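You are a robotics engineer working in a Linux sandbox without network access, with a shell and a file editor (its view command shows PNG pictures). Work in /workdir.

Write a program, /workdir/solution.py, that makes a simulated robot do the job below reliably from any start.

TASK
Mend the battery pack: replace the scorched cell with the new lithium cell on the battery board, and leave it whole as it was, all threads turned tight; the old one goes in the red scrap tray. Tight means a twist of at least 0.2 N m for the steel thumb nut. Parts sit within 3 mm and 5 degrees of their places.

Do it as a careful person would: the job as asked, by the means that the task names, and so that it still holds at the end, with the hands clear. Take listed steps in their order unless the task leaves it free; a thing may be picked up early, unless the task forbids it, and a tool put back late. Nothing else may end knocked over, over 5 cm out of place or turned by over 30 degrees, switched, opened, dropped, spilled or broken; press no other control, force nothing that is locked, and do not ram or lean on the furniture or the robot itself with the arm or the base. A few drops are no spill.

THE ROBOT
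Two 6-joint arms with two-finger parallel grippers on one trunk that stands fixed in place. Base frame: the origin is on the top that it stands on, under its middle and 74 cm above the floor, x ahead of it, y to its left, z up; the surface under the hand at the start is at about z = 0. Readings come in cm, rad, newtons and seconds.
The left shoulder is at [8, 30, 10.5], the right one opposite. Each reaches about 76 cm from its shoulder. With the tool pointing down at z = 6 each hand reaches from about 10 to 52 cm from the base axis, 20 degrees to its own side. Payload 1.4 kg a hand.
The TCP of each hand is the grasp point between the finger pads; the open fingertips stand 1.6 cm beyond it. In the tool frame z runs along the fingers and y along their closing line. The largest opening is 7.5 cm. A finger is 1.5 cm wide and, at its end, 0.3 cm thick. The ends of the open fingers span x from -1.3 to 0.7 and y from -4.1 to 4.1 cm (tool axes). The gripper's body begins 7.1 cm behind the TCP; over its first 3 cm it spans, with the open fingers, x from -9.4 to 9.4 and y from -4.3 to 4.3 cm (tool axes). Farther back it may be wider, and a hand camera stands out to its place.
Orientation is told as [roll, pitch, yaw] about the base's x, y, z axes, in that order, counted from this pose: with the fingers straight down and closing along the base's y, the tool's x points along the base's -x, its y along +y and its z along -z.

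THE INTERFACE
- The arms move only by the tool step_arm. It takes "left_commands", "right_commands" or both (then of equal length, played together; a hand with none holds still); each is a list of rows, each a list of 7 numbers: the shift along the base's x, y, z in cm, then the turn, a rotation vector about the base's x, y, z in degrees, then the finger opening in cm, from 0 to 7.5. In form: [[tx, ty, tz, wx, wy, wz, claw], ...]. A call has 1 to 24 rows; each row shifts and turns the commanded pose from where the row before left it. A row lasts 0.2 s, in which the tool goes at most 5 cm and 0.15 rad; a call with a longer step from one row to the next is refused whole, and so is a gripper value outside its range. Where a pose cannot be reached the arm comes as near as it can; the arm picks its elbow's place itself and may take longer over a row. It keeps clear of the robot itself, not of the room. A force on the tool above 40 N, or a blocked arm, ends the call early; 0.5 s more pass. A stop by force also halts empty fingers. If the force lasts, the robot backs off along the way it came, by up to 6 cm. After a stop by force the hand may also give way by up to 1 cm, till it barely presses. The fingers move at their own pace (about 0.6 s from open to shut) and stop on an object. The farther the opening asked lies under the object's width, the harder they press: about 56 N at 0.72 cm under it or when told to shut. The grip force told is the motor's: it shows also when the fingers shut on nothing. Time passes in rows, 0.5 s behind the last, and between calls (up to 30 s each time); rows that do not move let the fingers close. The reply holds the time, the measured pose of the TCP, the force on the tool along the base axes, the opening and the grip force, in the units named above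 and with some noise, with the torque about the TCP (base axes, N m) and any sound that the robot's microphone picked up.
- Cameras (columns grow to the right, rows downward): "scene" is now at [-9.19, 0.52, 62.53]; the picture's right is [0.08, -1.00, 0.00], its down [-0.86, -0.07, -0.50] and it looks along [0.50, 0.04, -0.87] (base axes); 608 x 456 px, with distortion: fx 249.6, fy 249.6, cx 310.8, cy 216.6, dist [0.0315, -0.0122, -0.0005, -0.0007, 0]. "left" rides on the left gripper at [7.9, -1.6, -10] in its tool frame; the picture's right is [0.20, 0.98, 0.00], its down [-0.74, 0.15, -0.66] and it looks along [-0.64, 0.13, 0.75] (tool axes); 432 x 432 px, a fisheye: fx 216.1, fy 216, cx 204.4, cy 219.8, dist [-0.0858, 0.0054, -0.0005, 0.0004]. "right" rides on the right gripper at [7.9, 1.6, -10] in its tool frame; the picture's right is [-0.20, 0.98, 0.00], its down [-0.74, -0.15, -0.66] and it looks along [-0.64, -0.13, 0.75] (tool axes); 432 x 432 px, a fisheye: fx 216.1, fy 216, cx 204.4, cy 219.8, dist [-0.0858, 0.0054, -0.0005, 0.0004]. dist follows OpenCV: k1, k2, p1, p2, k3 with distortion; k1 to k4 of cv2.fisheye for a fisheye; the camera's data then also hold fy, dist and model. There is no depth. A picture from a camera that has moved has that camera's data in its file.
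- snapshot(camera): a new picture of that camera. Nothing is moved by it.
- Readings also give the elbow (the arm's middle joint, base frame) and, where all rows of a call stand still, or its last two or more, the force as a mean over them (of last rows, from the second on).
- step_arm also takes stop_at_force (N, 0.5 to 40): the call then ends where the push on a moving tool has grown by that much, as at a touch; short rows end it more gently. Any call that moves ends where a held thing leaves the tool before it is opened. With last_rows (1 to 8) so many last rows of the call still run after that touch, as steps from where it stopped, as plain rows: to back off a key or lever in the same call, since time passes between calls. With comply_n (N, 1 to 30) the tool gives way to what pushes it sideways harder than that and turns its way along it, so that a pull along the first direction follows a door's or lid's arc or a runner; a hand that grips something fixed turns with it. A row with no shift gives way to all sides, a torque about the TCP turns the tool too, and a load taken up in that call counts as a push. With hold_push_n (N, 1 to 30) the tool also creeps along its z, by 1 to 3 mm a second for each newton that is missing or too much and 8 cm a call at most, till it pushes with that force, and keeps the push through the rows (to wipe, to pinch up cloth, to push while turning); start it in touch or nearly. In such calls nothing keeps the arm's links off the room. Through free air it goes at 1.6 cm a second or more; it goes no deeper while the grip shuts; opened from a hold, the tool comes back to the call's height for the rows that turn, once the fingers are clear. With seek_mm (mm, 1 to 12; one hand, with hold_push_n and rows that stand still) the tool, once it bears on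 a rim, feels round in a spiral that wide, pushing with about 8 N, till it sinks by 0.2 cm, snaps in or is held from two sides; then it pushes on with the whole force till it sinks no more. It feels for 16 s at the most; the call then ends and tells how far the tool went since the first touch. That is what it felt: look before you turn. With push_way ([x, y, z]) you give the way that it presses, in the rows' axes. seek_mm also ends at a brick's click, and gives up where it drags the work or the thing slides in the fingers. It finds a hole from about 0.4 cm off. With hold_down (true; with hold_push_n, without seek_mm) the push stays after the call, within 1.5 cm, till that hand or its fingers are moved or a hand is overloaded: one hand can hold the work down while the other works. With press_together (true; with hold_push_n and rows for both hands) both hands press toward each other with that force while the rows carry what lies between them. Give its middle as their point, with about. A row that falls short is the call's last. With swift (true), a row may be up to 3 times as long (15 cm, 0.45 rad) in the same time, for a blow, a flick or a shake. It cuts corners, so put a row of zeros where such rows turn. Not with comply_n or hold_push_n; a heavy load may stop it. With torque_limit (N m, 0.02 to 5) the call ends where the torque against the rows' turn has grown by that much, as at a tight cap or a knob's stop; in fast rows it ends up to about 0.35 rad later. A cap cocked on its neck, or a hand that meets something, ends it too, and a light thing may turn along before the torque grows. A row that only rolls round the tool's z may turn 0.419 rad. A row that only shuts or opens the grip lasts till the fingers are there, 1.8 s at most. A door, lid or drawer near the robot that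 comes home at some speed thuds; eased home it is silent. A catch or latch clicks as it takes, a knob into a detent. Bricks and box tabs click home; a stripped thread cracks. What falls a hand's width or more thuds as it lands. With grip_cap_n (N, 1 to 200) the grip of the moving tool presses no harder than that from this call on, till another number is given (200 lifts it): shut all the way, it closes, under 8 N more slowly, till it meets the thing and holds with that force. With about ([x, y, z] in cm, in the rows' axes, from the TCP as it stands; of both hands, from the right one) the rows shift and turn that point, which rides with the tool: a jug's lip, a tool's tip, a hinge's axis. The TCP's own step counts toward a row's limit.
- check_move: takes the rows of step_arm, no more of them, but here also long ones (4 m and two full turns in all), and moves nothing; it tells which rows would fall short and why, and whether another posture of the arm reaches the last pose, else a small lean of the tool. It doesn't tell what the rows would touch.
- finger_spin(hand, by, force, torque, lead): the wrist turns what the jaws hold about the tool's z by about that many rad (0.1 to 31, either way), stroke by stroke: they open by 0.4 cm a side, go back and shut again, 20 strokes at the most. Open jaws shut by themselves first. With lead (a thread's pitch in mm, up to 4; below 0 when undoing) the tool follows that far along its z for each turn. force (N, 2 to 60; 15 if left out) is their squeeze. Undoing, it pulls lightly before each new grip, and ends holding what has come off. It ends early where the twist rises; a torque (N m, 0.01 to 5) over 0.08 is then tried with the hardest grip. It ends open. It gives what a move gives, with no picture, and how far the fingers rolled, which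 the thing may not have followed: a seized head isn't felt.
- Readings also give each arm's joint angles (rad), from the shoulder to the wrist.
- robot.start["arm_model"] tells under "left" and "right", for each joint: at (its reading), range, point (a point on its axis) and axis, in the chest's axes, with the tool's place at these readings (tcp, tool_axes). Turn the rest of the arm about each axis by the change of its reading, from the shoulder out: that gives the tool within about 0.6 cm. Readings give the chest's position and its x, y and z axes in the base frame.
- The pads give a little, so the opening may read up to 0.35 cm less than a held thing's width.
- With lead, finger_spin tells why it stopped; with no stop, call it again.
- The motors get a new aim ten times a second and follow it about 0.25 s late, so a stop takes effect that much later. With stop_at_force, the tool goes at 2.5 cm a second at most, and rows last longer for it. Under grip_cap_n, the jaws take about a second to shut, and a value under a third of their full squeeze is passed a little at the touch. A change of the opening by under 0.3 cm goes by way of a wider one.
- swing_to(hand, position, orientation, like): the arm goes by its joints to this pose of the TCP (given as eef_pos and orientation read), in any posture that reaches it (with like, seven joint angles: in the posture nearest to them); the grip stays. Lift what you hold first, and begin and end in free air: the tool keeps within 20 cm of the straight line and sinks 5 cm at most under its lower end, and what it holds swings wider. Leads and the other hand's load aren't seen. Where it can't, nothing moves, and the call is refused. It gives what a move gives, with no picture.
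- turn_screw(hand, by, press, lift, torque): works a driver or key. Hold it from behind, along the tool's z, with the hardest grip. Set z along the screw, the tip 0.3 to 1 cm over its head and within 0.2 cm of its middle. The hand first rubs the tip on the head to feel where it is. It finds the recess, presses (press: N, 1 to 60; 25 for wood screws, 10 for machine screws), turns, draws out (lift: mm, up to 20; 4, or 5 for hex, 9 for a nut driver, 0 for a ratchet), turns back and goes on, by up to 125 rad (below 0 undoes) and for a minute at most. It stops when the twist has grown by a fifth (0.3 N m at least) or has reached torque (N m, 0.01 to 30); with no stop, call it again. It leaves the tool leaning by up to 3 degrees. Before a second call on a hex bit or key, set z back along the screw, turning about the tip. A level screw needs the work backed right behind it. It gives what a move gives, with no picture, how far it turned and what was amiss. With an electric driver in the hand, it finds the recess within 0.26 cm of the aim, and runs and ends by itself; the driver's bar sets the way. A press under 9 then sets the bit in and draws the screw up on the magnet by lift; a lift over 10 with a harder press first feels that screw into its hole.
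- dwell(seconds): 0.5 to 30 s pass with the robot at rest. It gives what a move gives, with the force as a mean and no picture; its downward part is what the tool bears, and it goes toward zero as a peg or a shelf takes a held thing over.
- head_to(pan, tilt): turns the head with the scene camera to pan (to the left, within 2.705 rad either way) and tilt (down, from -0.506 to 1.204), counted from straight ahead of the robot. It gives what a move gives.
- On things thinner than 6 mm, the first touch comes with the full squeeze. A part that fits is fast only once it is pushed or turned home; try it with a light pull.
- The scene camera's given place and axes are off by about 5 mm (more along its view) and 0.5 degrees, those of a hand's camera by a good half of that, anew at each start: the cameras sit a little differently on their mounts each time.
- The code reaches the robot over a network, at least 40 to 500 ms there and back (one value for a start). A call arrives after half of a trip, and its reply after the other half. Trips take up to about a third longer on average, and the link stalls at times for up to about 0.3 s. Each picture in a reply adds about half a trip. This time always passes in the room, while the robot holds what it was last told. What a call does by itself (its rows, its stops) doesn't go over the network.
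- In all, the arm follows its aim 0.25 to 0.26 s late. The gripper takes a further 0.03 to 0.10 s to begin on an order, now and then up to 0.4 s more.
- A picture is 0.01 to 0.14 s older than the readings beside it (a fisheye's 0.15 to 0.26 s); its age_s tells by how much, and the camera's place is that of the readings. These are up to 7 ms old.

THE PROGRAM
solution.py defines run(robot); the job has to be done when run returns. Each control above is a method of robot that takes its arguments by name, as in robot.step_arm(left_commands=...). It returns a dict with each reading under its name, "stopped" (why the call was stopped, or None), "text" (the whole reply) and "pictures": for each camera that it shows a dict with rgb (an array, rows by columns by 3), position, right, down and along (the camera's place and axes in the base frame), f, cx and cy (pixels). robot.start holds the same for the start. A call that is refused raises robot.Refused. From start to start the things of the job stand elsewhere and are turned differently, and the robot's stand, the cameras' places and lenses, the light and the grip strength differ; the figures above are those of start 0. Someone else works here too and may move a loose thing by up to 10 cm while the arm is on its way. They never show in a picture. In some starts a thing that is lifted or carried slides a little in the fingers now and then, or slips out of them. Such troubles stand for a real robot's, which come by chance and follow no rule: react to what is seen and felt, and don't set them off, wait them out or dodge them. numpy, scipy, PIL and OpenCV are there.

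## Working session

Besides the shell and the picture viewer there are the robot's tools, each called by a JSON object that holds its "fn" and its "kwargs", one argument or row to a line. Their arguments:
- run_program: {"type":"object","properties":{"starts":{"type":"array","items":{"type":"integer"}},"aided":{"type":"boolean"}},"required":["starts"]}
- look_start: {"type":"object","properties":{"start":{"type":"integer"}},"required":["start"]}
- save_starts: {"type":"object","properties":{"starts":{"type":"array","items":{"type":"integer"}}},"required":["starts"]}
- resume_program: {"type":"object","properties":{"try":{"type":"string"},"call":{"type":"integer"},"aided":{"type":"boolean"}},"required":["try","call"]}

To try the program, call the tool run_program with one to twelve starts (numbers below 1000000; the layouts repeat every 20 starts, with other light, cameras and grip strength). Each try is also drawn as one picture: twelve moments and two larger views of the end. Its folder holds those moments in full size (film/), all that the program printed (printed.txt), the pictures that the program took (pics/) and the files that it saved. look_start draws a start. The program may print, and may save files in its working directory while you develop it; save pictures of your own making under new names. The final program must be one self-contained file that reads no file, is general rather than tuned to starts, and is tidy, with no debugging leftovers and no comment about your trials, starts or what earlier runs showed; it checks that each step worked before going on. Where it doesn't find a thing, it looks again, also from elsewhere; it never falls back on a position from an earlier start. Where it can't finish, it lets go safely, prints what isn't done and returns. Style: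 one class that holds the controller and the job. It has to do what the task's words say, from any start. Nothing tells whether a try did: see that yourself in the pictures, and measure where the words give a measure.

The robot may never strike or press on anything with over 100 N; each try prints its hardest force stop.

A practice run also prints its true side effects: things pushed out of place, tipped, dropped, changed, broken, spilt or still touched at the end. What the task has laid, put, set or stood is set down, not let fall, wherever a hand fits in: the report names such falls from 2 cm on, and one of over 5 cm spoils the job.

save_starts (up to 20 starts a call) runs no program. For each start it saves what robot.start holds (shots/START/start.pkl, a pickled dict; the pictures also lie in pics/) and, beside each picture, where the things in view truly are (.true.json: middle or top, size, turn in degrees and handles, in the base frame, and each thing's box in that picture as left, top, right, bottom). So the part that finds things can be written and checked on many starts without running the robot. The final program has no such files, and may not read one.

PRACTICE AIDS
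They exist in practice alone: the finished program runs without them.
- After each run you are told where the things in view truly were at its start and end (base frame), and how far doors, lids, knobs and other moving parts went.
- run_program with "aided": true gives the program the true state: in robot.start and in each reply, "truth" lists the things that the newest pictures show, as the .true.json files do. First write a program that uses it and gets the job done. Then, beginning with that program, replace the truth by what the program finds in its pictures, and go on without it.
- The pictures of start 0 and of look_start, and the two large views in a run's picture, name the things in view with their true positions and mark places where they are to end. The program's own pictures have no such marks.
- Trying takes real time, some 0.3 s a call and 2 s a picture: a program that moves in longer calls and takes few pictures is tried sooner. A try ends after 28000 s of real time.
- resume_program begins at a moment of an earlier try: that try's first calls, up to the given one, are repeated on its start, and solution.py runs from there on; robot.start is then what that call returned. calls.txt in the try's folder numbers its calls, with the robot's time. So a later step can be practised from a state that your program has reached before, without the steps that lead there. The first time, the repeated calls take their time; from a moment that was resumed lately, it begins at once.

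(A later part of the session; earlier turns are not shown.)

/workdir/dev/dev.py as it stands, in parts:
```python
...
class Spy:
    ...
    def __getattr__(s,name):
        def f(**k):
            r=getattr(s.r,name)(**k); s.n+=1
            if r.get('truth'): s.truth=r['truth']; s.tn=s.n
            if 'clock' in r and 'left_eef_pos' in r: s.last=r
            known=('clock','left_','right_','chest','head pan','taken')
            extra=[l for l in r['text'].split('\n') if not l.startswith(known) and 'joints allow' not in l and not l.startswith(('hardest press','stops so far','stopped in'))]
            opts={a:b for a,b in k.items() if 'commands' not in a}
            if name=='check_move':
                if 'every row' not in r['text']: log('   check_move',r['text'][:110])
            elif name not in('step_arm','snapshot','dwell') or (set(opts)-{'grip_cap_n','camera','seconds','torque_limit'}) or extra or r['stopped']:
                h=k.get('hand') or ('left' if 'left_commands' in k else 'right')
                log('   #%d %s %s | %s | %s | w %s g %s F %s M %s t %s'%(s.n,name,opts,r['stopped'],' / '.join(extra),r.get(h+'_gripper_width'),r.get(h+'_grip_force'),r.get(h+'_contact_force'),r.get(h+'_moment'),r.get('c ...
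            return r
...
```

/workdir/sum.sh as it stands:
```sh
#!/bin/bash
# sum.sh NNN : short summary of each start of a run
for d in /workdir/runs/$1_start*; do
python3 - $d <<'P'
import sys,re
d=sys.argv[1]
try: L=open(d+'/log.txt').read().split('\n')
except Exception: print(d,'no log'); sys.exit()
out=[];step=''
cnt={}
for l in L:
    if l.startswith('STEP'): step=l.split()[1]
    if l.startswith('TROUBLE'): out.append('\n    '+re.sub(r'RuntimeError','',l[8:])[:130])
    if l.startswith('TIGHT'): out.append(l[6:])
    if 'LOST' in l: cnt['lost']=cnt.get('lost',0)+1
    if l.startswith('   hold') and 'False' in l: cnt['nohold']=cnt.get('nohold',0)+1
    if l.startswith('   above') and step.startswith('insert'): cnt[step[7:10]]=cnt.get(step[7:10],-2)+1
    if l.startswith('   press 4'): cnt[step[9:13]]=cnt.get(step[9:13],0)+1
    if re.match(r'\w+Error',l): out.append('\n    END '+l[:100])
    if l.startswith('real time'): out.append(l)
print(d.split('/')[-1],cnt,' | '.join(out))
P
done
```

{"fn": "run_program", "kwargs": {
  "starts": [20,21,22,23,24,25,26,27,28,29,30,31],
  "aided": true
}}

```text
start 20: the program ran to its end; ended at 938 s after 566 calls; force stops 0; side effects: none; picture: runs/024_start20/film.png
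truly, at the start (base frame, cm): lithium cell middle [32.0, 5.6, 5.5], turned -90.0 degrees; lithium cell middle [32.0, 3.2, 5.5], turned -90.0 degrees; lithium cell middle [36.6, -10.3, 4.3], turned -96.0 degrees; lithium cell middle [32.0, -1.6, 5.5], turned -90.0 degrees; contact bar middle [32.0, 2.0, 9.2], turned -90.0 degrees; steel thumb nut middle [32.0, 8.8, 10.4], turned -90.0 degrees; steel thumb nut middle [32.0, -4.8, 10.4], turned -90.0 degrees; scorched cell middle [32.0, 0.8, 5.5], turned -90.0 degrees; scrap top [33.0, 26.0, 1.4], turned -90.0 degrees; red scrap tray middle [33.0, 26.0, 2.4], turned -90.0 degrees; cell holder middle [32.0, 2.0, 5.8], turned -90.0 degrees; battery board middle [35.0, 2.0, 1.3], turned -90.0 degrees; battery leaflet middle [65.9, -2.0, 13.3], turned -92.0 degrees
truly, at the end (base frame, cm): lithium cell middle [31.5, 5.7, 5.5], turned -87.0 degrees; lithium cell middle [31.6, 3.3, 5.5], turned -87.0 degrees; lithium cell middle [31.7, 0.9, 5.5], turned -36.0 degrees; lithium cell middle [31.8, -1.5, 5.5], turned -87.0 degrees; contact bar middle [31.6, 2.0, 9.2], turned -87.0 degrees; steel thumb nut middle [22.8, 2.1, 1.7], turned 26.0 degrees; steel thumb nut middle [23.0, -11.8, 1.7], turned -19.0 degrees; scorched cell middle [32.5, 25.7, 4.7], turned -14.0 degrees; scrap top [33.0, 26.0, 1.4], turned -90.0 degrees; red scrap tray middle [33.0, 26.0, 2.4], turned -90.0 degrees; cell holder middle [31.6, 2.1, 5.8], turned -87.0 degrees; battery board middle [35.0, 2.0, 1.3], turned -90.0 degrees; battery leaflet middle [65.9, -2.0, 13.3], turned -92.0 degrees
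EXC RuntimeError('the right nut is out of reach')

start 21: the program ran to its end; ended at 991 s after 660 calls; force stops 0; side effects: none; picture: runs/024_start21/film.png
truly, at the start (base frame, cm): lithium cell middle [27.0, 0.6, 5.5], turned -90.0 degrees; lithium cell middle [27.0, -1.8, 5.5], turned -90.0 degrees; lithium cell middle [36.7, -17.0, 4.3], turned 28.0 degrees; lithium cell middle [27.0, -6.6, 5.5], turned -90.0 degrees; contact bar middle [27.0, -3.0, 9.2], turned -90.0 degrees; steel thumb nut middle [27.0, 3.8, 10.4], turned -90.0 degrees; steel thumb nut middle [27.0, -9.8, 10.4], turned -90.0 degrees; scorched cell middle [27.0, -4.2, 5.5], turned -90.0 degrees; scrap top [28.0, 21.0, 1.4], turned -90.0 degrees; red scrap tray middle [28.0, 21.0, 2.4], turned -90.0 degrees; battery board middle [30.0, -3.0, 1.3], turned -90.0 degrees; cell holder middle [27.0, -3.0, 5.8], turned -90.0 degrees; battery leaflet middle [60.0, -2.9, 13.3], turned -92.0 degrees; blue t-shirt middle [31.7, 70.7, 3.2], its own corners (two of the hem, then the upper outer ends) [[29.5, 68.1, 0.1], [30.4, 74.4, 0.1], [29.4, 79.7, 0.1], [35.6, 67.2, 0.1]], the middle of its top edge [32.8, 72.7, 5.8], 18% lying open
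truly, at the end (base frame, cm): lithium cell middle [25.1, 0.8, 5.5], turned -81.0 degrees; lithium cell middle [25.5, -1.6, 5.5], turned -81.0 degrees; lithium cell middle [25.8, -4.0, 5.5], turned 102.0 degrees; lithium cell middle [26.2, -6.3, 5.5], turned -81.0 degrees; contact bar middle [28.4, -35.8, 1.5], turned -179.0 degrees; steel thumb nut middle [17.8, 12.2, 1.7], turned -17.0 degrees; steel thumb nut middle [17.8, -3.3, 1.7], turned 27.0 degrees; scorched cell middle [27.5, 20.9, 4.7], turned -15.0 degrees; scrap top [28.0, 21.0, 1.4], turned -90.0 degrees; red scrap tray middle [28.0, 21.0, 2.4], turned -90.0 degrees; battery board middle [30.0, -3.0, 1.3], turned -90.0 degrees; cell holder middle [25.6, -2.7, 5.8], turned -81.0 degrees; battery leaflet middle [60.0, -2.9, 13.3], turned -92.0 degrees; blue t-shirt middle [31.7, 70.7, 3.2], its own corners (two of the hem, then the upper outer ends) [[29.5, 68.1, 0.1], [30.4, 74.4, 0.1], [29.4, 79.7, 0.1], [35.6, 67.2, 0.1]], the middle of its top edge [32.8, 72.7, 5.8], 18% lying open
EXC KeyError('too many troubles')

start 22: the program ran to its end; ended at 722 s after 481 calls; force stops 0; side effects: pk nut1 on the floor; picture: runs/024_start22/film.png
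truly, at the start (base frame, cm): lithium cell middle [32.0, 5.6, 5.5], turned -90.0 degrees; lithium cell middle [32.0, 3.2, 5.5], turned -90.0 degrees; lithium cell middle [35.1, -22.0, 4.3], turned -44.0 degrees; lithium cell middle [32.0, -1.6, 5.5], turned -90.0 degrees; contact bar middle [32.0, 2.0, 9.2], turned -90.0 degrees; steel thumb nut middle [32.0, 8.8, 10.4], turned -90.0 degrees; steel thumb nut middle [32.0, -4.8, 10.4], turned -90.0 degrees; scorched cell middle [32.0, 0.8, 5.5], turned -90.0 degrees; scrap top [33.0, 26.0, 1.4], turned -90.0 degrees; red scrap tray middle [33.0, 26.0, 2.4], turned -90.0 degrees; cell holder middle [32.0, 2.0, 5.8], turned -90.0 degrees; battery board middle [35.0, 2.0, 1.3], turned -90.0 degrees; battery leaflet middle [65.6, -2.2, 13.3], turned -87.0 degrees
truly, at the end (base frame, cm): lithium cell middle [31.3, 5.7, 5.5], turned -87.0 degrees; lithium cell middle [31.4, 3.3, 5.5], turned -87.0 degrees; lithium cell middle [31.6, 0.9, 5.5], turned 31.0 degrees; lithium cell middle [31.7, -1.5, 5.5], turned -87.0 degrees; contact bar middle [31.4, 2.1, 9.2], turned -86.0 degrees; steel thumb nut middle [22.9, 2.0, 1.7], turned 25.0 degrees; scorched cell middle [32.6, 25.7, 4.7], turned -15.0 degrees; scrap top [33.0, 26.0, 1.4], turned -90.0 degrees; red scrap tray middle [33.0, 26.0, 2.4], turned -90.0 degrees; battery board middle [35.0, 2.0, 1.3], turned -90.0 degrees; cell holder middle [31.5, 2.1, 5.8], turned -87.0 degrees; battery leaflet middle [65.6, -2.2, 13.3], turned -87.0 degrees
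EXC KeyError('too many troubles')

start 23: the program ran to its end; ended at 2607 s after 1459 calls; force stops 0; side effects: pk base was pushed out of place; picture: runs/024_start23/film.png
truly, at the start (base frame, cm): lithium cell middle [27.0, -9.4, 5.5], turned -90.0 degrees; lithium cell middle [27.0, -11.8, 5.5], turned -90.0 degrees; lithium cell middle [19.6, -19.2, 4.3], turned 44.0 degrees; lithium cell middle [27.0, -16.6, 5.5], turned -90.0 degrees; contact bar middle [27.0, -13.0, 9.2], turned -90.0 degrees; steel thumb nut middle [27.0, -6.2, 10.4], turned -90.0 degrees; steel thumb nut middle [27.0, -19.8, 10.4], turned -90.0 degrees; scorched cell middle [27.0, -14.2, 5.5], turned -90.0 degrees; scrap top [28.0, 11.0, 1.4], turned -90.0 degrees; battery board middle [30.0, -13.0, 1.3], turned -90.0 degrees; cell holder middle [27.0, -13.0, 5.8], turned -90.0 degrees; red scrap tray middle [28.0, 11.0, 2.4], turned -90.0 degrees; battery leaflet middle [60.0, -14.9, 13.3], turned -89.0 degrees; blue t-shirt middle [31.7, 60.7, 3.2], its own corners (two of the hem, then the upper outer ends) [[29.5, 58.1, 0.1], [30.4, 64.4, 0.1], [29.4, 69.7, 0.1], [35.6, 57.2, 0.1]], the middle of its top edge [32.8, 62.7, 5.8], 18% lying open
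truly, at the end (base frame, cm): lithium cell middle [22.1, -8.4, 5.5], turned -131.0 degrees; lithium cell middle [20.5, -10.2, 5.5], turned -132.0 degrees; lithium cell middle [18.9, -12.0, 5.5], turned 73.0 degrees; lithium cell middle [17.2, -13.7, 5.5], turned -131.0 degrees; contact bar middle [19.7, -11.1, 9.2], turned -131.0 degrees; steel thumb nut middle [36.0, -12.9, 1.7], turned 29.0 degrees; steel thumb nut middle [15.2, -16.2, 10.4], turned 0.0 degrees; scorched cell middle [27.8, 10.2, 4.7], turned -120.0 degrees; scrap top [28.0, 11.0, 1.4], turned -90.0 degrees; cell holder middle [19.7, -11.1, 5.8], turned -131.0 degrees; battery board middle [30.0, -13.0, 1.3], turned -90.0 degrees; red scrap tray middle [28.0, 11.0, 2.4], turned -90.0 degrees; blue t-shirt middle [31.7, 60.7, 3.2], its own corners (two of the hem, then the upper outer ends) [[29.5, 58.1, 0.1], [30.4, 64.4, 0.1], [29.4, 69.7, 0.1], [35.6, 57.2, 0.1]], the middle of its top edge [32.8, 62.7, 5.8], 18% lying open; battery leaflet middle [60.0, -14.9, 13.3], turned -89.0 degrees
EXC KeyError('too many troubles')

start 24: the program ran to its end; ended at 752 s after 452 calls; force stops 0; side effects: pk base was pushed out of place; picture: runs/024_start24/film.png
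truly, at the start (base frame, cm): lithium cell middle [32.0, 5.6, 5.5], turned -90.0 degrees; lithium cell middle [32.0, 3.2, 5.5], turned -90.0 degrees; lithium cell middle [28.4, -23.0, 4.3], turned 14.0 degrees; lithium cell middle [32.0, -1.6, 5.5], turned -90.0 degrees; contact bar middle [32.0, 2.0, 9.2], turned -90.0 degrees; steel thumb nut middle [32.0, 8.8, 10.4], turned -90.0 degrees; steel thumb nut middle [32.0, -4.8, 10.4], turned -90.0 degrees; scorched cell middle [32.0, 0.8, 5.5], turned -90.0 degrees; scrap top [33.0, 26.0, 1.4], turned -90.0 degrees; red scrap tray middle [33.0, 26.0, 2.4], turned -90.0 degrees; cell holder middle [32.0, 2.0, 5.8], turned -90.0 degrees; battery board middle [35.0, 2.0, 1.3], turned -90.0 degrees; battery leaflet middle [66.0, 5.0, 13.3], turned -88.0 degrees
truly, at the end (base frame, cm): lithium cell middle [44.2, 24.8, 5.5], turned -85.0 degrees; lithium cell middle [44.4, 22.4, 5.5], turned -82.0 degrees; lithium cell middle [28.4, -23.0, 4.3], turned 14.0 degrees; lithium cell middle [44.9, 17.6, 5.5], turned -87.0 degrees; contact bar middle [43.5, 21.1, 9.2], turned -93.0 degrees; steel thumb nut middle [43.9, 27.9, 11.0], turned 42.0 degrees; steel thumb nut middle [23.0, -11.8, 1.7], turned 69.0 degrees; scorched cell middle [44.6, 20.0, 5.5], turned -86.0 degrees; scrap top [33.0, 33.7, 1.4], turned -63.0 degrees; red scrap tray middle [33.0, 33.7, 2.4], turned -63.0 degrees; cell holder middle [44.5, 21.2, 5.8], turned -85.0 degrees; battery board middle [35.0, 2.0, 1.3], turned -90.0 degrees; battery leaflet middle [66.0, 5.0, 13.3], turned -88.0 degrees
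EXC KeyError('too many troubles')

start 25: the program ran to its end; ended at 1285 s after 785 calls; force stops 0; side effects: none; picture: runs/024_start25/film.png
truly, at the start (base frame, cm): lithium cell middle [32.0, -4.4, 5.5], turned -90.0 degrees; lithium cell middle [32.0, -6.8, 5.5], turned -90.0 degrees; lithium cell middle [30.4, -36.4, 4.3], turned -90.0 degrees; lithium cell middle [32.0, -11.6, 5.5], turned -90.0 degrees; contact bar middle [32.0, -8.0, 9.2], turned -90.0 degrees; steel thumb nut middle [32.0, -1.2, 10.4], turned -90.0 degrees; steel thumb nut middle [32.0, -14.8, 10.4], turned -90.0 degrees; scorched cell middle [32.0, -9.2, 5.5], turned -90.0 degrees; scrap top [33.0, 16.0, 1.4], turned -90.0 degrees; red scrap tray middle [33.0, 16.0, 2.4], turned -90.0 degrees; battery board middle [35.0, -8.0, 1.3], turned -90.0 degrees; cell holder middle [32.0, -8.0, 5.8], turned -90.0 degrees; battery leaflet middle [65.1, -1.4, 13.3], turned -89.0 degrees; blue t-shirt middle [36.7, 65.7, 3.2], its own corners (two of the hem, then the upper outer ends) [[34.5, 63.1, 0.1], [35.4, 69.4, 0.1], [34.4, 74.7, 0.1], [40.6, 62.2, 0.1]], the middle of its top edge [37.8, 67.7, 5.8], 18% lying open
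truly, at the end (base frame, cm): lithium cell middle [31.5, -4.7, 5.5], turned -101.0 degrees; lithium cell middle [31.0, -7.1, 5.5], turned -101.0 degrees; lithium cell middle [30.6, -9.4, 5.5], turned -1.0 degrees; lithium cell middle [30.1, -11.8, 5.5], turned -101.0 degrees; contact bar middle [30.9, -8.2, 9.2], turned -101.0 degrees; steel thumb nut middle [39.7, -16.8, 1.7], turned 33.0 degrees; steel thumb nut middle [29.5, -14.9, 10.4], turned -60.0 degrees; scorched cell middle [32.7, 16.0, 4.7], turned -30.0 degrees; scrap top [33.0, 16.0, 1.4], turned -90.0 degrees; battery board middle [35.0, -8.0, 1.3], turned -90.0 degrees; cell holder middle [30.8, -8.2, 5.8], turned -101.0 degrees; red scrap tray middle [33.0, 16.0, 2.4], turned -90.0 degrees; battery leaflet middle [65.1, -1.4, 13.3], turned -89.0 degrees; blue t-shirt middle [36.7, 65.7, 3.2], its own corners (two of the hem, then the upper outer ends) [[34.5, 63.1, 0.1], [35.4, 69.4, 0.1], [34.4, 74.7, 0.1], [40.6, 62.2, 0.1]], the middle of its top edge [37.8, 67.7, 5.8], 18% lying open
EXC RuntimeError('the left nut is not where it was')

start 26: the program ran to its end; ended at 1349 s after 937 calls; force stops 0; side effects: none; picture: runs/024_start26/film.png
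truly, at the start (base frame, cm): lithium cell middle [32.0, 5.6, 5.5], turned -90.0 degrees; lithium cell middle [32.0, 3.2, 5.5], turned -90.0 degrees; lithium cell middle [27.7, -15.4, 4.3], turned -80.0 degrees; lithium cell middle [32.0, -1.6, 5.5], turned -90.0 degrees; contact bar middle [32.0, 2.0, 9.2], turned -90.0 degrees; steel thumb nut middle [32.0, 8.8, 10.4], turned -90.0 degrees; steel thumb nut middle [32.0, -4.8, 10.4], turned -90.0 degrees; scorched cell middle [32.0, 0.8, 5.5], turned -90.0 degrees; scrap top [33.0, 26.0, 1.4], turned -90.0 degrees; red scrap tray middle [33.0, 26.0, 2.4], turned -90.0 degrees; cell holder middle [32.0, 2.0, 5.8], turned -90.0 degrees; battery board middle [35.0, 2.0, 1.3], turned -90.0 degrees; battery leaflet middle [65.8, 3.3, 13.3], turned -92.0 degrees
truly, at the end (base frame, cm): lithium cell middle [31.1, 5.4, 5.5], turned -97.0 degrees; lithium cell middle [30.8, 3.0, 5.5], turned -97.0 degrees; lithium cell middle [30.5, 0.6, 5.5], turned -30.0 degrees; lithium cell middle [30.1, -1.7, 5.5], turned -97.0 degrees; contact bar middle [30.7, 1.9, 9.2], turned -97.0 degrees; steel thumb nut middle [22.8, 15.7, 1.7], turned 45.0 degrees; steel thumb nut middle [29.8, -4.9, 10.4], turned -28.0 degrees; scorched cell middle [32.6, 25.6, 4.7], turned -15.0 degrees; scrap top [33.0, 26.0, 1.4], turned -90.0 degrees; red scrap tray middle [33.0, 26.0, 2.4], turned -90.0 degrees; cell holder middle [30.6, 1.8, 5.8], turned -97.0 degrees; battery board middle [35.0, 2.0, 1.3], turned -90.0 degrees; battery leaflet middle [65.8, 3.3, 13.3], turned -92.0 degrees
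EXC RuntimeError('the left nut is out of reach')

start 27: the program ran to its end; ended at 1076 s after 745 calls; force stops 0; side effects: none; picture: runs/024_start27/film.png
truly, at the start (base frame, cm): lithium cell middle [32.0, 0.6, 5.5], turned -90.0 degrees; lithium cell middle [32.0, -1.8, 5.5], turned -90.0 degrees; lithium cell middle [30.6, -30.7, 4.3], turned 12.0 degrees; lithium cell middle [32.0, -6.6, 5.5], turned -90.0 degrees; contact bar middle [32.0, -3.0, 9.2], turned -90.0 degrees; steel thumb nut middle [32.0, 3.8, 10.4], turned -90.0 degrees; steel thumb nut middle [32.0, -9.8, 10.4], turned -90.0 degrees; scorched cell middle [32.0, -4.2, 5.5], turned -90.0 degrees; scrap top [33.0, 21.0, 1.4], turned -90.0 degrees; red scrap tray middle [33.0, 21.0, 2.4], turned -90.0 degrees; battery board middle [35.0, -3.0, 1.3], turned -90.0 degrees; cell holder middle [32.0, -3.0, 5.8], turned -90.0 degrees; battery leaflet middle [65.9, -0.2, 13.3], turned -89.0 degrees; blue t-shirt middle [36.7, 70.7, 3.2], its own corners (two of the hem, then the upper outer ends) [[34.5, 68.1, 0.1], [35.4, 74.4, 0.1], [34.4, 79.7, 0.1], [40.6, 67.2, 0.1]], the middle of its top edge [37.8, 72.7, 5.8], 18% lying open
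truly, at the end (base frame, cm): lithium cell middle [29.6, 0.9, 5.5], turned -78.0 degrees; lithium cell middle [30.1, -1.5, 5.5], turned -78.0 degrees; lithium cell middle [30.6, -3.8, 5.5], turned 103.0 degrees; lithium cell middle [31.1, -6.2, 5.5], turned -78.0 degrees; contact bar middle [30.4, -2.7, 9.2], turned -78.0 degrees; steel thumb nut middle [22.7, 12.1, 1.7], turned -24.0 degrees; steel thumb nut middle [22.9, -16.8, 1.7], turned -90.0 degrees; scorched cell middle [32.9, 20.9, 4.7], turned -15.0 degrees; scrap top [33.0, 21.0, 1.4], turned -90.0 degrees; red scrap tray middle [33.0, 21.0, 2.4], turned -90.0 degrees; cell holder middle [30.4, -2.6, 5.8], turned -78.0 degrees; battery board middle [35.0, -3.0, 1.3], turned -90.0 degrees; battery leaflet middle [65.9, -0.2, 13.3], turned -89.0 degrees; blue t-shirt middle [36.7, 70.7, 3.2], its own corners (two of the hem, then the upper outer ends) [[34.5, 68.1, 0.1], [35.4, 74.4, 0.1], [34.4, 79.7, 0.1], [40.6, 67.2, 0.1]], the middle of its top edge [37.8, 72.7, 5.8], 18% lying open
EXC KeyError('too many troubles')

start 28: the program ran to its end; ended at 950 s after 613 calls; force stops 0; side effects: none; picture: runs/024_start28/film.png
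truly, at the start (base frame, cm): lithium cell middle [32.0, -4.4, 5.5], turned -90.0 degrees; lithium cell middle [32.0, -6.8, 5.5], turned -90.0 degrees; lithium cell middle [34.0, 4.3, 4.3], turned -70.0 degrees; lithium cell middle [32.0, -11.6, 5.5], turned -90.0 degrees; contact bar middle [32.0, -8.0, 9.2], turned -90.0 degrees; steel thumb nut middle [32.0, -1.2, 10.4], turned -90.0 degrees; steel thumb nut middle [32.0, -14.8, 10.4], turned -90.0 degrees; scorched cell middle [32.0, -9.2, 5.5], turned -90.0 degrees; scrap top [33.0, 16.0, 1.4], turned -90.0 degrees; red scrap tray middle [33.0, 16.0, 2.4], turned -90.0 degrees; battery board middle [35.0, -8.0, 1.3], turned -90.0 degrees; cell holder middle [32.0, -8.0, 5.8], turned -90.0 degrees; battery leaflet middle [65.8, -7.3, 13.3], turned -91.0 degrees; blue t-shirt middle [36.7, 65.7, 3.2], its own corners (two of the hem, then the upper outer ends) [[34.5, 63.1, 0.1], [35.4, 69.4, 0.1], [34.4, 74.7, 0.1], [40.6, 62.2, 0.1]], the middle of its top edge [37.8, 67.7, 5.8], 18% lying open
truly, at the end (base frame, cm): lithium cell middle [31.7, -4.5, 5.5], turned -91.0 degrees; lithium cell middle [31.7, -6.9, 5.5], turned -91.0 degrees; lithium cell middle [31.6, -9.3, 5.5], turned -28.0 degrees; lithium cell middle [31.6, -11.8, 5.5], turned -91.0 degrees; contact bar middle [31.6, -8.1, 9.2], turned -92.0 degrees; steel thumb nut middle [24.5, -8.4, 1.7], turned -88.0 degrees; steel thumb nut middle [31.5, -14.9, 10.4], turned 51.0 degrees; scorched cell middle [32.3, 15.9, 4.7], turned -30.0 degrees; scrap top [33.0, 16.0, 1.4], turned -90.0 degrees; cell holder middle [31.7, -8.1, 5.8], turned -91.0 degrees; battery board middle [35.0, -8.0, 1.3], turned -90.0 degrees; red scrap tray middle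 [33.0, 16.0, 2.4], turned -90.0 degrees; blue t-shirt middle [36.7, 65.7, 3.2], its own corners (two of the hem, then the upper outer ends) [[34.5, 63.1, 0.1], [35.4, 69.4, 0.1], [34.4, 74.7, 0.1], [40.6, 62.2, 0.1]], the middle of its top edge [37.8, 67.7, 5.8], 18% lying open; battery leaflet middle [65.8, -7.3, 13.3], turned -91.0 degrees
EXC RuntimeError('the left nut is not where it was')

start 29: the program ran to its end; ended at 1391 s after 787 calls; force stops 0; side effects: none; picture: runs/024_start29/film.png
truly, at the start (base frame, cm): lithium cell middle [27.0, 5.6, 5.5], turned -90.0 degrees; lithium cell middle [27.0, 3.2, 5.5], turned -90.0 degrees; lithium cell middle [17.1, -17.5, 4.3], turned -125.0 degrees; lithium cell middle [27.0, -1.6, 5.5], turned -90.0 degrees; contact bar middle [27.0, 2.0, 9.2], turned -90.0 degrees; steel thumb nut middle [27.0, 8.8, 10.4], turned -90.0 degrees; steel thumb nut middle [27.0, -4.8, 10.4], turned -90.0 degrees; scorched cell middle [27.0, 0.8, 5.5], turned -90.0 degrees; scrap top [28.0, 26.0, 1.4], turned -90.0 degrees; red scrap tray middle [28.0, 26.0, 2.4], turned -90.0 degrees; battery leaflet middle [60.1, 6.4, 13.3], turned -88.0 degrees; battery board middle [30.0, 2.0, 1.3], turned -90.0 degrees; cell holder middle [27.0, 2.0, 5.8], turned -90.0 degrees
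truly, at the end (base frame, cm): lithium cell middle [24.4, 5.5, 5.5], turned -94.0 degrees; lithium cell middle [24.3, 3.1, 5.5], turned -94.0 degrees; lithium cell middle [24.1, 0.7, 5.5], turned -78.0 degrees; lithium cell middle [24.0, -1.7, 5.5], turned -93.0 degrees; contact bar middle [24.2, 2.0, 9.2], turned -93.0 degrees; steel thumb nut middle [24.5, 8.7, 10.4], turned 127.0 degrees; steel thumb nut middle [23.8, -4.8, 10.4], turned 87.0 degrees; scorched cell middle [27.6, 25.7, 4.7], turned -15.0 degrees; scrap top [28.0, 26.0, 1.4], turned -90.0 degrees; red scrap tray middle [28.0, 26.0, 2.4], turned -90.0 degrees; battery leaflet middle [60.1, 6.4, 13.3], turned -88.0 degrees; battery board middle [30.0, 2.0, 1.3], turned -90.0 degrees; cell holder middle [24.2, 1.9, 5.8], turned -93.0 degrees

start 30: the program ran to its end; ended at 792 s after 508 calls; force stops 0; side effects: pk bar is still touched; picture: runs/024_start30/film.png
truly, at the start (base frame, cm): lithium cell middle [32.0, 0.6, 5.5], turned -90.0 degrees; lithium cell middle [32.0, -1.8, 5.5], turned -90.0 degrees; lithium cell middle [25.6, -17.1, 4.3], turned 121.0 degrees; lithium cell middle [32.0, -6.6, 5.5], turned -90.0 degrees; contact bar middle [32.0, -3.0, 9.2], turned -90.0 degrees; steel thumb nut middle [32.0, 3.8, 10.4], turned -90.0 degrees; steel thumb nut middle [32.0, -9.8, 10.4], turned -90.0 degrees; scorched cell middle [32.0, -4.2, 5.5], turned -90.0 degrees; scrap top [33.0, 21.0, 1.4], turned -90.0 degrees; red scrap tray middle [33.0, 21.0, 2.4], turned -90.0 degrees; battery board middle [35.0, -3.0, 1.3], turned -90.0 degrees; cell holder middle [32.0, -3.0, 5.8], turned -90.0 degrees; battery leaflet middle [65.1, -3.8, 13.3], turned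 -88.0 degrees; blue t-shirt middle [36.7, 70.7, 3.2], its own corners (two of the hem, then the upper outer ends) [[34.5, 68.1, 0.1], [35.4, 74.4, 0.1], [34.4, 79.7, 0.1], [40.6, 67.2, 0.1]], the middle of its top edge [37.8, 72.7, 5.8], 18% lying open
truly, at the end (base frame, cm): lithium cell middle [30.1, 0.9, 5.5], turned -81.0 degrees; lithium cell middle [30.5, -1.5, 5.5], turned -81.0 degrees; lithium cell middle [30.9, -3.9, 5.5], turned 180.0 degrees; lithium cell middle [31.2, -6.3, 5.5], turned -81.0 degrees; contact bar middle [30.7, -2.8, 9.2], turned -81.0 degrees; steel thumb nut middle [22.7, 12.2, 1.7], turned 4.0 degrees; steel thumb nut middle [23.5, -1.5, 1.7], turned -50.0 degrees; scorched cell middle [32.4, 20.9, 4.7], turned -15.0 degrees; scrap top [33.0, 21.0, 1.4], turned -90.0 degrees; cell holder middle [30.6, -2.7, 5.8], turned -81.0 degrees; battery board middle [35.0, -3.0, 1.3], turned -90.0 degrees; red scrap tray middle [33.0, 21.0, 2.4], turned -90.0 degrees; battery leaflet middle [65.1, -3.8, 13.3], turned -88.0 degrees; blue t-shirt middle [36.7, 70.7, 3.2], its own corners (two of the hem, then the upper outer ends) [[34.5, 68.1, 0.1], [35.4, 74.4, 0.1], [34.4, 79.7, 0.1], [40.6, 67.2, 0.1]], the middle of its top edge [37.8, 72.7, 5.8], 18% lying open
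EXC KeyError('too many troubles')

start 31: the program ran to its end; ended at 1382 s after 661 calls; force stops 0; side effects: none; picture: runs/024_start31/film.png
truly, at the start (base frame, cm): lithium cell middle [27.0, -9.4, 5.5], turned -90.0 degrees; lithium cell middle [27.0, -11.8, 5.5], turned -90.0 degrees; lithium cell middle [22.9, -32.7, 4.3], turned 142.0 degrees; lithium cell middle [27.0, -16.6, 5.5], turned -90.0 degrees; contact bar middle [27.0, -13.0, 9.2], turned -90.0 degrees; steel thumb nut middle [27.0, -6.2, 10.4], turned -90.0 degrees; steel thumb nut middle [27.0, -19.8, 10.4], turned -90.0 degrees; scorched cell middle [27.0, -14.2, 5.5], turned -90.0 degrees; scrap top [29.5, 3.3, 1.4], turned -11.0 degrees; battery board middle [30.0, -13.0, 1.3], turned -90.0 degrees; cell holder middle [27.0, -13.0, 5.8], turned -90.0 degrees; battery leaflet middle [61.1, -14.8, 13.3], turned -89.0 degrees; red scrap tray middle [29.5, 3.3, 2.4], turned -11.0 degrees; blue t-shirt middle [31.7, 60.7, 3.2], its own corners (two of the hem, then the upper outer ends) [[29.5, 58.1, 0.1], [30.4, 64.4, 0.1], [29.4, 69.7, 0.1], [35.6, 57.2, 0.1]], the middle of its top edge [32.8, 62.7, 5.8], 18% lying open
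truly, at the end (base frame, cm): lithium cell middle [26.9, -9.2, 5.5], turned -96.0 degrees; lithium cell middle [26.6, -11.5, 5.5], turned -96.0 degrees; lithium cell middle [26.4, -13.9, 5.5], turned -103.0 degrees; lithium cell middle [26.1, -16.3, 5.5], turned -96.0 degrees; contact bar middle [26.5, -12.7, 9.2], turned -96.0 degrees; steel thumb nut middle [27.2, -6.0, 10.4], turned -2.0 degrees; steel thumb nut middle [25.8, -19.5, 10.4], turned 64.0 degrees; scorched cell middle [29.3, 2.8, 4.7], turned -150.0 degrees; scrap top [29.5, 3.3, 1.4], turned -11.0 degrees; battery board middle [30.0, -13.0, 1.3], turned -90.0 degrees; cell holder middle [26.5, -12.7, 5.8], turned -96.0 degrees; battery leaflet middle [61.1, -14.8, 13.3], turned -89.0 degrees; red scrap tray middle [29.5, 3.3, 2.4], turned -11.0 degrees
```

```bash
cd /workdir; ./sum.sh 024
```

```text
024_start20 {'nohold': 1, 'new': 1, 'con': 1} 
    take_off_contactbar ('the contact bar slipped out of the fingers') # 268 t 524.6 | 
    screw_on_rightnut ('the right nut is not where it was') # 372 t 684.9 | 
    screw_on_rightnut ('the right nut is out of reach') # 439 t 772.5 | 
    screw_on_rightnut ('the right nut slipped out of the fingers') # 474 t 819.5 | 
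    screw_on_rightnut ('the right nut slipped out of the fingers') # 495 t 846.2 | 
    screw_on_rightnut ('the right nut is out of reach') # 566 t 937.5 | 
    END RuntimeError: the right nut is out of reach | real time 1156 sim 937.5
024_start21 {'nohold': 6, 'new': 1} 
    scrap ('the scorched cell could not be lifted') # 287 t 505.5 | 
    insert_newcell ('the new cell cannot be lined up with its place') # 352 t 577.9 | 
    insert_newcell ('the new cell cannot be lined up with its place') # 400 t 630.1 | 
    insert_contactbar ('the contact bar slipped out of the fingers') # 467 t 713.0 | 
    insert_contactbar ('the contact bar slipped out of the fingers') # 512 t 782.2 | 
    insert_contactbar ('the contact bar is out of reach') # 590 t 892.2 | 
    insert_contactbar ('the contact bar is out of reach') # 660 t 991.0 | 
    END RuntimeError: the contact bar is out of reach | 
    END KeyError: 'too many troubles' | real time 1455 sim 991.0
024_start22 {'new': 3, 'nohold': 2, 'con': 1} 
    take_off_rightnut ('the right nut slipped out of the fingers') # 129 t 234.2 | 
    insert_newcell ('the new cell cannot be lined up with its place') # 365 t 584.4 | 
    screw_on_rightnut ('the right nut is not where it was') # 447 t 688.9 | 
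    screw_on_rightnut ('the right nut is not where it was') # 454 t 694.6 | 
    screw_on_rightnut ('the right nut is not where it was') # 463 t 703.6 | 
    screw_on_rightnut ('the right nut is not where it was') # 472 t 712.6 | 
    screw_on_rightnut ('the right nut is not where it was') # 481 t 721.5 | 
    END RuntimeError: the right nut is not where it was | 
    END KeyError: 'too many troubles' | real time 910 sim 721.5
024_start23 {'lost': 161, 'nohold': 14, 'new': 3, 'con': 1, 'righ': 1} 
    insert_newcell ('the new cell cannot be lined up with its place') # 306 t 527.9 | 
    insert_newcell ('the new cell cannot be lined up with its place') # 354 t 582.2 | 
    insert_newcell ('the new cell cannot be lined up with its place') # 408 t 643.2 | False 0.22 turns -0.08 | False 0.12 turns -0.24 | 
    screw_on_rightnut ('the right nut does not get tight') # 753 t 1242.4 | 
    screw_on_rightnut ('the right nut does not get tight') # 985 t 1693.4 | 
    screw_on_rightnut ('the right nut does not get tight') # 1227 t 2156.1 | 
    screw_on_rightnut ('the right nut does not get tight') # 1459 t 2606.9 | 
    END RuntimeError: the right nut does not get tight | 
    END KeyError: 'too many troubles' | real time 3636 sim 2606.9
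024_start24 {'lost': 11} 
    take_off_leftnut ('the fingers do not settle around the left nut') # 280 t 521.7 | 
    take_off_leftnut ('the left nut slipped out of the fingers') # 342 t 608.2 | 
    take_off_contactbar ('the contact bar could not be lifted') # 360 t 631.8 | 
    scrap ('the scorched cell slipped out of the fingers') # 403 t 683.0 | 
    scrap ('the scorched cell is not where it was') # 420 t 706.3 | 
    scrap ('the scorched cell is not where it was') # 436 t 728.8 | 
    scrap ('the scorched cell is not where it was') # 452 t 751.5 | 
    END RuntimeError: the scorched cell is not where it was | 
    END KeyError: 'too many troubles' | real time 936 sim 751.5
024_start25 {'new': 3, 'con': 1, 'lost': 1, 'righ': 1, 'nohold': 2} 
    take_off_leftnut ('the left nut slipped out of the fingers') # 269 t 511.1 | False 0.21 turns -0.01 | True 0.36 turns -0.03 | 
    screw_on_leftnut ('the left nut is out of reach') # 658 t 1130.8 | 
    screw_on_leftnut ('the left nut is not where it was') # 712 t 1197.5 | 
    screw_on_leftnut ('the left nut is not where it was') # 721 t 1207.2 | 
    screw_on_leftnut ('the left nut is not where it was') # 776 t 1275.2 | 
    screw_on_leftnut ('the left nut is not where it was') # 785 t 1284.5 | 
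    END RuntimeError: the left nut is not where it was | real time 1900 sim 1284.5
024_start26 {'new': 1, 'con': 1, 'righ': 1} 
    take_off_rightnut ('the right nut slipped out of the fingers') # 111 t 211.7 | False 0.26 turns -0.04 | False 0.09 turns -0.06 | False 0.27 turns -0.10 | False 0.25 turns -0.12 | True 0.48 turns -0.17 | 
    screw_on_leftnut ('the left nut is out of reach') # 718 t 1111.1 | 
    screw_on_leftnut ('the left nut slipped out of the fingers') # 733 t 1127.5 | 
    screw_on_leftnut ('the left nut is out of reach') # 804 t 1203.2 | 
    screw_on_leftnut ('the left nut is out of reach') # 873 t 1278.3 | 
    screw_on_leftnut ('the left nut is out of reach') # 937 t 1349.2 | 
    END RuntimeError: the left nut is out of reach | real time 2025 sim 1349.2
024_start27 {'nohold': 4, 'new': 1, 'con': 1} 
    take_off_rightnut ('the right nut slipped out of the fingers') # 127 t 240.1 | 
    insert_newcell ('the new cell cannot be lined up with its place') # 341 t 591.9 | 
    screw_on_rightnut ('the right nut is out of reach') # 485 t 770.4 | 
    screw_on_rightnut ('the right nut is out of reach') # 549 t 845.3 | 
    screw_on_rightnut ('the right nut is out of reach') # 615 t 922.5 | 
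    screw_on_rightnut ('the right nut is out of reach') # 679 t 998.1 | 
    screw_on_rightnut ('the right nut is out of reach') # 745 t 1076.1 | 
    END RuntimeError: the right nut is out of reach | 
    END KeyError: 'too many troubles' | real time 1506 sim 1076.1
024_start28 {'new': 1, 'con': 1, 'righ': 2} True 0.35 turns -0.07 | 
    screw_on_leftnut ('the left nut slipped out of the fingers') # 561 t 899.8 | 
    screw_on_leftnut ('the left nut could not be lifted') # 577 t 915.5 | 
    screw_on_leftnut ('the left nut could not be lifted') # 591 t 929.5 | 
    screw_on_leftnut ('the left nut could not be lifted') # 605 t 943.6 | 
    screw_on_leftnut ('the left nut is not where it was') # 613 t 950.3 | 
    END RuntimeError: the left nut is not where it was | real time 1331 sim 950.3
024_start29 {'new': 1, 'lost': 1, 'con': 1, 'righ': 1, 'left': 1} False 0.19 turns -0.15 | False 0.24 turns -0.20 | False 0.21 turns -0.22 | True 0.4 turns -0.23 | False 0.26 turns -0.01 | True 0.38 turns -0.04 | real time 2121 sim 1390.8
024_start30 {'new': 1, 'con': 2} 
    insert_newcell ('the new cell cannot be lined up with its place') # 320 t 557.8 | 
    insert_contactbar ('the contact bar cannot be lined up with its place') # 410 t 670.1 | 
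    screw_on_rightnut ('the right nut could not be lifted') # 460 t 742.7 | 
    screw_on_rightnut ('the right nut could not be lifted') # 474 t 757.9 | 
    screw_on_rightnut ('the right nut is not where it was') # 480 t 762.9 | 
    screw_on_rightnut ('the right nut could not be lifted') # 494 t 777.3 | 
    screw_on_rightnut ('the right nut could not be lifted') # 508 t 792.3 | 
    END RuntimeError: the right nut could not be lifted | 
    END KeyError: 'too many troubles' | real time 1011 sim 792.3
024_start31 {'nohold': 3, 'new': 1, 'con': 1, 'righ': 1, 'left': 1} True 0.31 turns -0.02 | True 0.37 turns -0.04 | real time 1944 sim 1381.3
```

```bash
cd /workdir; cat > ctx.sh <<'E'
#!/bin/bash
# ctx.sh run pattern nth before after
python3 - "$@" <<'P'
import sys,re
run,pat,n,b,a=sys.argv[1],sys.argv[2],int(sys.argv[3]),int(sys.argv[4]),int(sys.argv[5])
L=open('/workdir/runs/%s/log.txt'%run).read().split('\n')
i=[k for k,l in enumerate(L) if re.search(pat,l)][n]
for l in L[max(0,i-b):i+a+1]:
    if l.startswith('STATE'): continue
    l=re.sub(r' d 0\.\d+ off \[.*?\] \[.*?\] pack',' pack',l); l=re.sub(r' true yaw \S+','',l); l=l.replace('; the commanded pose is now the measured one','').replace('step_arm ','').replace(' hand)',')')
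    l=re.sub(r'\[ +','[',l); l=re.sub(r' +\]',']',l); l=re.sub(r'(?<=\S) +',' ',l); l=re.sub(r'(?<![\d])0\.(?=\d)','.',l)
    print(l[:200])
P
E
chmod +x ctx.sh; for s in 20 22 26 27 25; do echo == $s; ./ctx.sh 024_start$s TROUBLE 0 4 6; done
```

```text
== 20
   hold 56 contact bar True [(154, .82), (155, .83)] d [.01 0. -.01] [-.1 -0. 0.] [-.44 .32 12.77] tilt [.5 -.2] yaw 2.7 ERR [-.04 .02 -.03] tilt 1
 look 57 l 92 .99 54/55 pack [-.44 .17] 2.7 TCP [-9.09 12.51 4.49] tilt [.1 13.7] yaw -89.8 w 2.59 # 266 t 521.7
   hold 58 contact bar False [(32, .17), (46, .25)] d [0. 0. 0.] [0. 0. 0.] [-9.09 11.89 3.27] tilt [-.2 -.4] yaw -.2 ERR [.01 -.11 1.77] tilt 0
   #267 {} | stopped in row 1 (left): the held thing left the tool | | w .03 g 21.7 F [-.7, -.3, .3] M [-.01, -.03, -.03] t 523.2
TROUBLE take_off_contactbar RuntimeError('the contact bar slipped out of the fingers') # 268 t 524.6
STEP take_off_contactbar # 270 t 528.2
   find 60 contact bar True [(143, .61)] [-9.1 11.98 1.5] tilt [0. -0.] yaw -.0 ERR [-0. -.02 0.] tilt 0
STEP scrap # 271 t 528.2
 look 61 l 345 .79 219/307 pack [-.44 .15] 2.7 TCP [-.45 .23 14.71] tilt [-1.1 22.2] yaw -86.8 w 4.19 # 276 t 541.0
== 22
 look 27 r 377 .76 260/375 pack [-.07 .02] -.2 TCP [-.3 -6.46 12.35] tilt [-5.9 7.2] yaw -52.4 w 4.42 # 123 t 226.5
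   trim [-.08 .05 0.] -> [.01 -.06 -.01 0.] in 1
   stroke True turns 6.36 F [1. -.7 .2] M [-.04 .02 -.03] w .01 g 28.4 # 126
 look 28 r 559 .81 366/488 pack [-.02 -.03] .0 TCP [-.24 -7.25 12.35] tilt [-9.2 -3.1] yaw 19.9 w .01 # 128 t 232.3
TROUBLE take_off_rightnut RuntimeError('the right nut slipped out of the fingers') # 129 t 234.2
STEP take_off_rightnut # 131 t 236.9
   find 30 right nut False [(13, .22)]
   find 32 right nut False [(16, .27)]
 look 33 l 532 .88 347/418 pack [.02 -.06] -.1 TCP [-1.95 8.06 16.79] tilt [-12.6 10.4] yaw -40.3 w 7.49 # 138 t 244.5
   find 34 right nut False [(19, .37)]
== 26
 look 20 r 487 .83 327/421 pack [-.01 .02] .3 TCP [-.35 -7.2 12.47] tilt [-6.5 -7.2] yaw 47.9 w 2.61 # 103 t 201.6
 look 21 r 546 .89 378/443 pack [-0. .03] .2 TCP [-.32 -7.2 14.81] tilt [-6.7 -6.9] yaw 47.8 w 2.61 # 107 t 206.0
   hold 22 right nut True [(28, .74), (28, .74)] d [-.02 -.02 -.01] [-0. 0. 0.] [.08 -6.78 13.35] tilt [-.1 .3] yaw .1 ERR [-.02 .12 -.05] tilt 1
   #110 {} | stopped in row 10 (right): the held thing left the tool | | w .01 g 25.0 F [-.1, -.3, .4] M [.02, -.01, .0] t 210.5
TROUBLE take_off_rightnut RuntimeError('the right nut slipped out of the fingers') # 111 t 211.7
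STEP take_off_rightnut # 113 t 215.6
   find 24 right nut True [(56, .93)] [-9.5 -5.59 1.7] tilt [-0. -0.] yaw .0 ERR [-0. .01 0.] tilt 0
STEP take_off_leftnut # 114 t 215.6
 look 25 l 394 .84 230/303 pack [.01 -.03] .1 TCP [.57 7.3 13.63] tilt [7.4 6.7] yaw -135.8 w 4.4 # 118 t 225.3
== 27
 look 26 r 333 .8 243/326 pack [-.05 .08] -.1 TCP [-.27 -6.32 12.22] tilt [-4.2 8.] yaw -60.9 w 4.43 # 122 t 232.4
   trim [-.01 -.02 0.] -> [-.01 -.02 0. 0.] in 0
   stroke True turns 6.37 F [.7 -.5 .3] M [-.03 -.03 -.02] w .0 g 29.6 # 124
 look 27 r 570 .84 376/483 pack [0. .04] .1 TCP [-.41 -7.01 12.21] tilt [-9.1 -1.9] yaw 13.1 w .0 # 126 t 238.1
TROUBLE take_off_rightnut RuntimeError('the right nut slipped out of the fingers') # 127 t 240.1
STEP take_off_rightnut # 129 t 242.9
   find 29 right nut True [(51, .85)] [-6.59 -11.22 1.7] tilt [0. -0.] yaw -.0 ERR [.01 .08 0.] tilt 0
STEP take_off_leftnut # 130 t 242.9
 look 30 l 435 .83 266/346 pack [-.01 -.03] -.0 TCP [.59 7.19 13.76] tilt [5.7 7.8] yaw -141.1 w 4.43 # 134 t 252.5
== 25
 look 51 r 311 .8 200/276 pack [-.26 .14] .6 TCP [-.84 7.01 12.18] tilt [-5.5 7.4] yaw -49.3 w 4.43 # 261 t 499.9
   trim [.25 .26 0.] -> [.13 .06 .27 0.] in 3
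   stroke True turns 6.36 F [.5 1.9 -.2] M [-.07 -.02 -.09] w .52 g 24.9 # 266
 look 52 r 492 .83 338/440 pack [-.26 .13] .9 TCP [-.75 6.81 11.89] tilt [-8.4 -4.1] yaw 21.3 w .48 # 268 t 508.9
TROUBLE take_off_leftnut RuntimeError('the left nut slipped out of the fingers') # 269 t 511.1
STEP take_off_leftnut # 271 t 514.1
   find 54 left nut True [(54, .9)] [-9.52 12.65 1.7] tilt [-0. 0.] yaw .0 ERR [-.02 .05 0.] tilt 180
STEP take_off_contactbar # 272 t 514.1
 look 55 r 402 .91 331/371 pack [-.23 .1] 1.1 TCP [-.36 -.77 14.48] tilt [1.2 -14.1] yaw 91.4 w 5.04 # 276 t 519.6
```

```bash
cd /workdir; echo == 22; ./ctx.sh 024_start22 TROUBLE 0 16 -4; echo == 25; ./ctx.sh 024_start25 TROUBLE 0 15 -4; echo == 24;  ./ctx.sh 024_start24 TROUBLE 0 22 0 | cut -c1-150; for s in 20 21 22 23 24 25 26 27 28 29 30 31; do echo -n "$s: "; grep -E "stroke|STEP" runs/024_start$s/log.txt | awk '/STEP/{if(t&&n<2){printf "%s ",t;n++};t=""} /stroke/{t=$4}'; echo; done
```

```text
== 22
   trim [-.01 -.07 0.] -> [-.01 -.07 0. 0.] in 0
   stroke True turns 5.36 F [1.4 .4 1.9] M [-.09 .11 -.03] w 2.63 g 21.9 # 98
 look 23 r 404 .82 291/381 pack [-.07 .02] -.1 TCP [-.33 -6.29 12.06] tilt [-5.6 7.1] yaw -52.4 w 4.41 # 102 t 192.2
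   trim [-.04 -.11 0.] -> [.04 -.11 .06 0.] in 3
   stroke True turns 5.90 F [1. .8 2.4] M [-.12 .16 -.07] w 2.56 g 22.5 # 107
 look 24 r 408 .84 296/375 pack [-.07 .02] -.1 TCP [-.37 -6.37 12.02] tilt [-5.6 7.4] yaw -53.0 w 4.37 # 111 t 210.4
 look 25 r 406 .82 287/377 pack [-.07 .02] -.2 TCP [-.4 -6.5 12.44] tilt [-5.6 7.4] yaw -52.1 w 4.37 # 114 t 213.3
   trim [.02 .06 0.] -> [.02 .06 0. 0.] in 0
   stroke True turns 6.16 F [.3 .2 -.3] M [-.03 -.01 -.03] w 2.62 g 22.2 # 116
 look 26 r 529 .82 368/474 pack [-.02 -.05] .0 TCP [-.35 -7.15 12.39] tilt [-7. -6.9] yaw 42.2 w 2.62 # 118 t 219.0
   #121 {} | None | heard: thud | w 4.42 g .0 F [.2, 1.3, .5] M [.01, -.02, -.01] t 223.1
   #122 {} | None | heard: thud, thud | w 4.42 g .0 F [-.3, .6, .5] M [.06, .01, .0] t 226.5
 look 27 r 377 .76 260/375 pack [-.07 .02] -.2 TCP [-.3 -6.46 12.35] tilt [-5.9 7.2] yaw -52.4 w 4.42 # 123 t 226.5
== 25
 look 44 r 331 .89 224/265 pack [-.3 .17] .6 TCP [-.69 7.29 11.76] tilt [-6.3 6.9] yaw -49.2 w 4.42 # 226 t 445.8
 look 45 r 332 .85 220/277 pack [-.31 .15] .5 TCP [-.79 7.14 12.33] tilt [-6. 7.1] yaw -49.3 w 4.42 # 229 t 449.1
   trim [.12 .15 0.] -> [.21 .06 .15 0.] in 3
   stroke True turns 5.91 F [1.4 1.5 1.2] M [-.18 .19 -.05] w 2.55 g 23.5 # 235
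 look 46 r 328 .89 224/264 pack [-.3 .17] .6 TCP [-.75 7.18 11.56] tilt [-6. 7.] yaw -49.8 w 4.37 # 239 t 469.3
 look 47 r 350 .87 231/283 pack [-.3 .15] .6 TCP [-.54 7.39 12.74] tilt [-6.6 6.5] yaw -49.7 w 4.37 # 242 t 472.9
 look 48 r 337 .88 226/274 pack [-.3 .19] .5 TCP [-.78 7.16 12.17] tilt [-5.9 7.2] yaw -49.7 w 4.37 # 245 t 476.2
   trim [.12 .2 0.] -> [.23 .13 .17 0.] in 3
   stroke True turns 6.16 F [1.2 1.6 .6] M [-.05 -.01 -.03] w 2.63 g 21.4 # 250
 look 49 r 445 .78 350/462 pack [-.22 .09] .3 TCP [-.64 6.59 11.56] tilt [-8. -7.9] yaw 42.9 w 2.63 # 252 t 486.0
 look 50 r 329 .79 212/302 pack [-.28 .16] .6 TCP [.21 6.32 11.65] tilt [-8.3 6.8] yaw -50.2 w 4.43 # 257 t 495.0
 look 51 r 311 .8 200/276 pack [-.26 .14] .6 TCP [-.84 7.01 12.18] tilt [-5.5 7.4] yaw -49.3 w 4.43 # 261 t 499.9
== 24
 look 45 l 370 .84 215/285 pack [-.28 .04] 3.3 TCP [-.29 7.17 11.84] tilt [7.7 5.4] yaw -136.7 w 4.41 # 220 t 412.2
   trim [-.02 -.03 0.] -> [-.02 -.03 0. 0.] in 0
   stroke True turns 3.75 F [-1.4 .2 1.6] M [-.19 -.1 -.05] w 2.54 g 22.6 # 222
 look 46 l 373 .84 216/287 pack [-.35 .05] 3.7 TCP [-.4 7.17 11.84] tilt [8. 5.3] yaw -137.0 w 4.38 # 226 t 427.4
 look 47 l 368 .83 213/284 pack [-.32 .04] 3.6 TCP [-.19 6.96 11.78] tilt [7.1 6.3] yaw -137.1 w 4.38 # 229 t 430.9
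 look 48 l 370 .83 213/288 pack [-.33 .05] 3.7 TCP [-.35 7.07 12.] tilt [6.9 6.3] yaw -137.1 w 4.38 # 232 t 434.4
   trim [-.09 .09 0.] -> [-.08 0. .05 0.] in 1
   stroke True turns 4.29 F [-.5 .7 1.2] M [-.1 -.09 -.03] w 2.6 g 21.9 # 236
 look 49 l 376 .85 220/284 pack [-.34 .08] 3.6 TCP [-.27 7.08 12.] tilt [6.7 6.4] yaw -136.8 w 4.43 # 240 t 451.6
   trim [-.16 .11 0.] -> [-.06 -.03 .03 0.] in 2
   stroke True turns 4.82 F [-1.2 1. 1.4] M [-.06 .03 -.05] w 2.58 g 22.2 # 245
 look 50 l 376 .84 219/287 pack [-.34 .06] 3.7 TCP [-.38 7.08 12.03] tilt [6.9 6.3] yaw -136.7 w 4.39 # 249 t 469.5
   trim [-.06 .08 0.] -> [-.06 .08 -0. 0.] in 0
   stroke True turns 5.36 F [0. -.3 2.] M [-.07 -.02 -.05] w 2.62 g 22.4 # 252
 look 51 l 382 .86 226/287 pack [-.34 .08] 3.7 TCP [-.3 7.09 12.06] tilt [6.7 6.4] yaw -136.9 w 4.39 # 256 t 485.7
   trim [-.15 .11 0.] -> [-.06 .04 .03 0.] in 3
   stroke True turns 5.89 F [-.7 .6 1.6] M [-.05 -.01 -.04] w 2.56 g 21.8 # 262
 look 52 l 376 .84 220/290 pack [-.34 .07] 3.7 TCP [-.43 7.25 12.06] tilt [7.1 6.] yaw -137.0 w 4.36 # 266 t 505.2
 look 53 l 375 .84 219/287 pack [-.36 .07] 3.8 TCP [-.39 7.08 11.98] tilt [7.2 5.9] yaw -137.0 w 4.36 # 269 t 508.5
 look 54 l 388 .84 232/305 pack [-.35 .07] 3.8 TCP [-.5 7.18 12.04] tilt [7.1 6.] yaw -137.0 w 4.36 # 272 t 511.8
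 look 55 l 379 .85 222/289 pack [-.34 .07] 3.7 TCP [-.42 7.11 12.01] tilt [7.2 6.] yaw -137.0 w 4.36 # 275 t 515.1
 look 56 l 384 .86 227/291 pack [-.35 .09] 3.7 TCP [-.43 7.11 12.06] tilt [7.2 6.] yaw -136.9 w 4.36 # 278 t 518.4
TROUBLE take_off_leftnut RuntimeError('the fingers do not settle around the left nut') # 280 t 521.7
20: 6.16 6.16 
21: 6.16 6.16 
22: 6.36 6.16 
23: 6.16 6.16 
24: 6.76 5.89 
25: 6.16 6.36 
26: 6.16 6.16 
27: 6.37 6.16 
28: 6.16 6.16 
29: 6.16 6.16 
30: 6.16 6.15 
31: 6.16 6.16 
```

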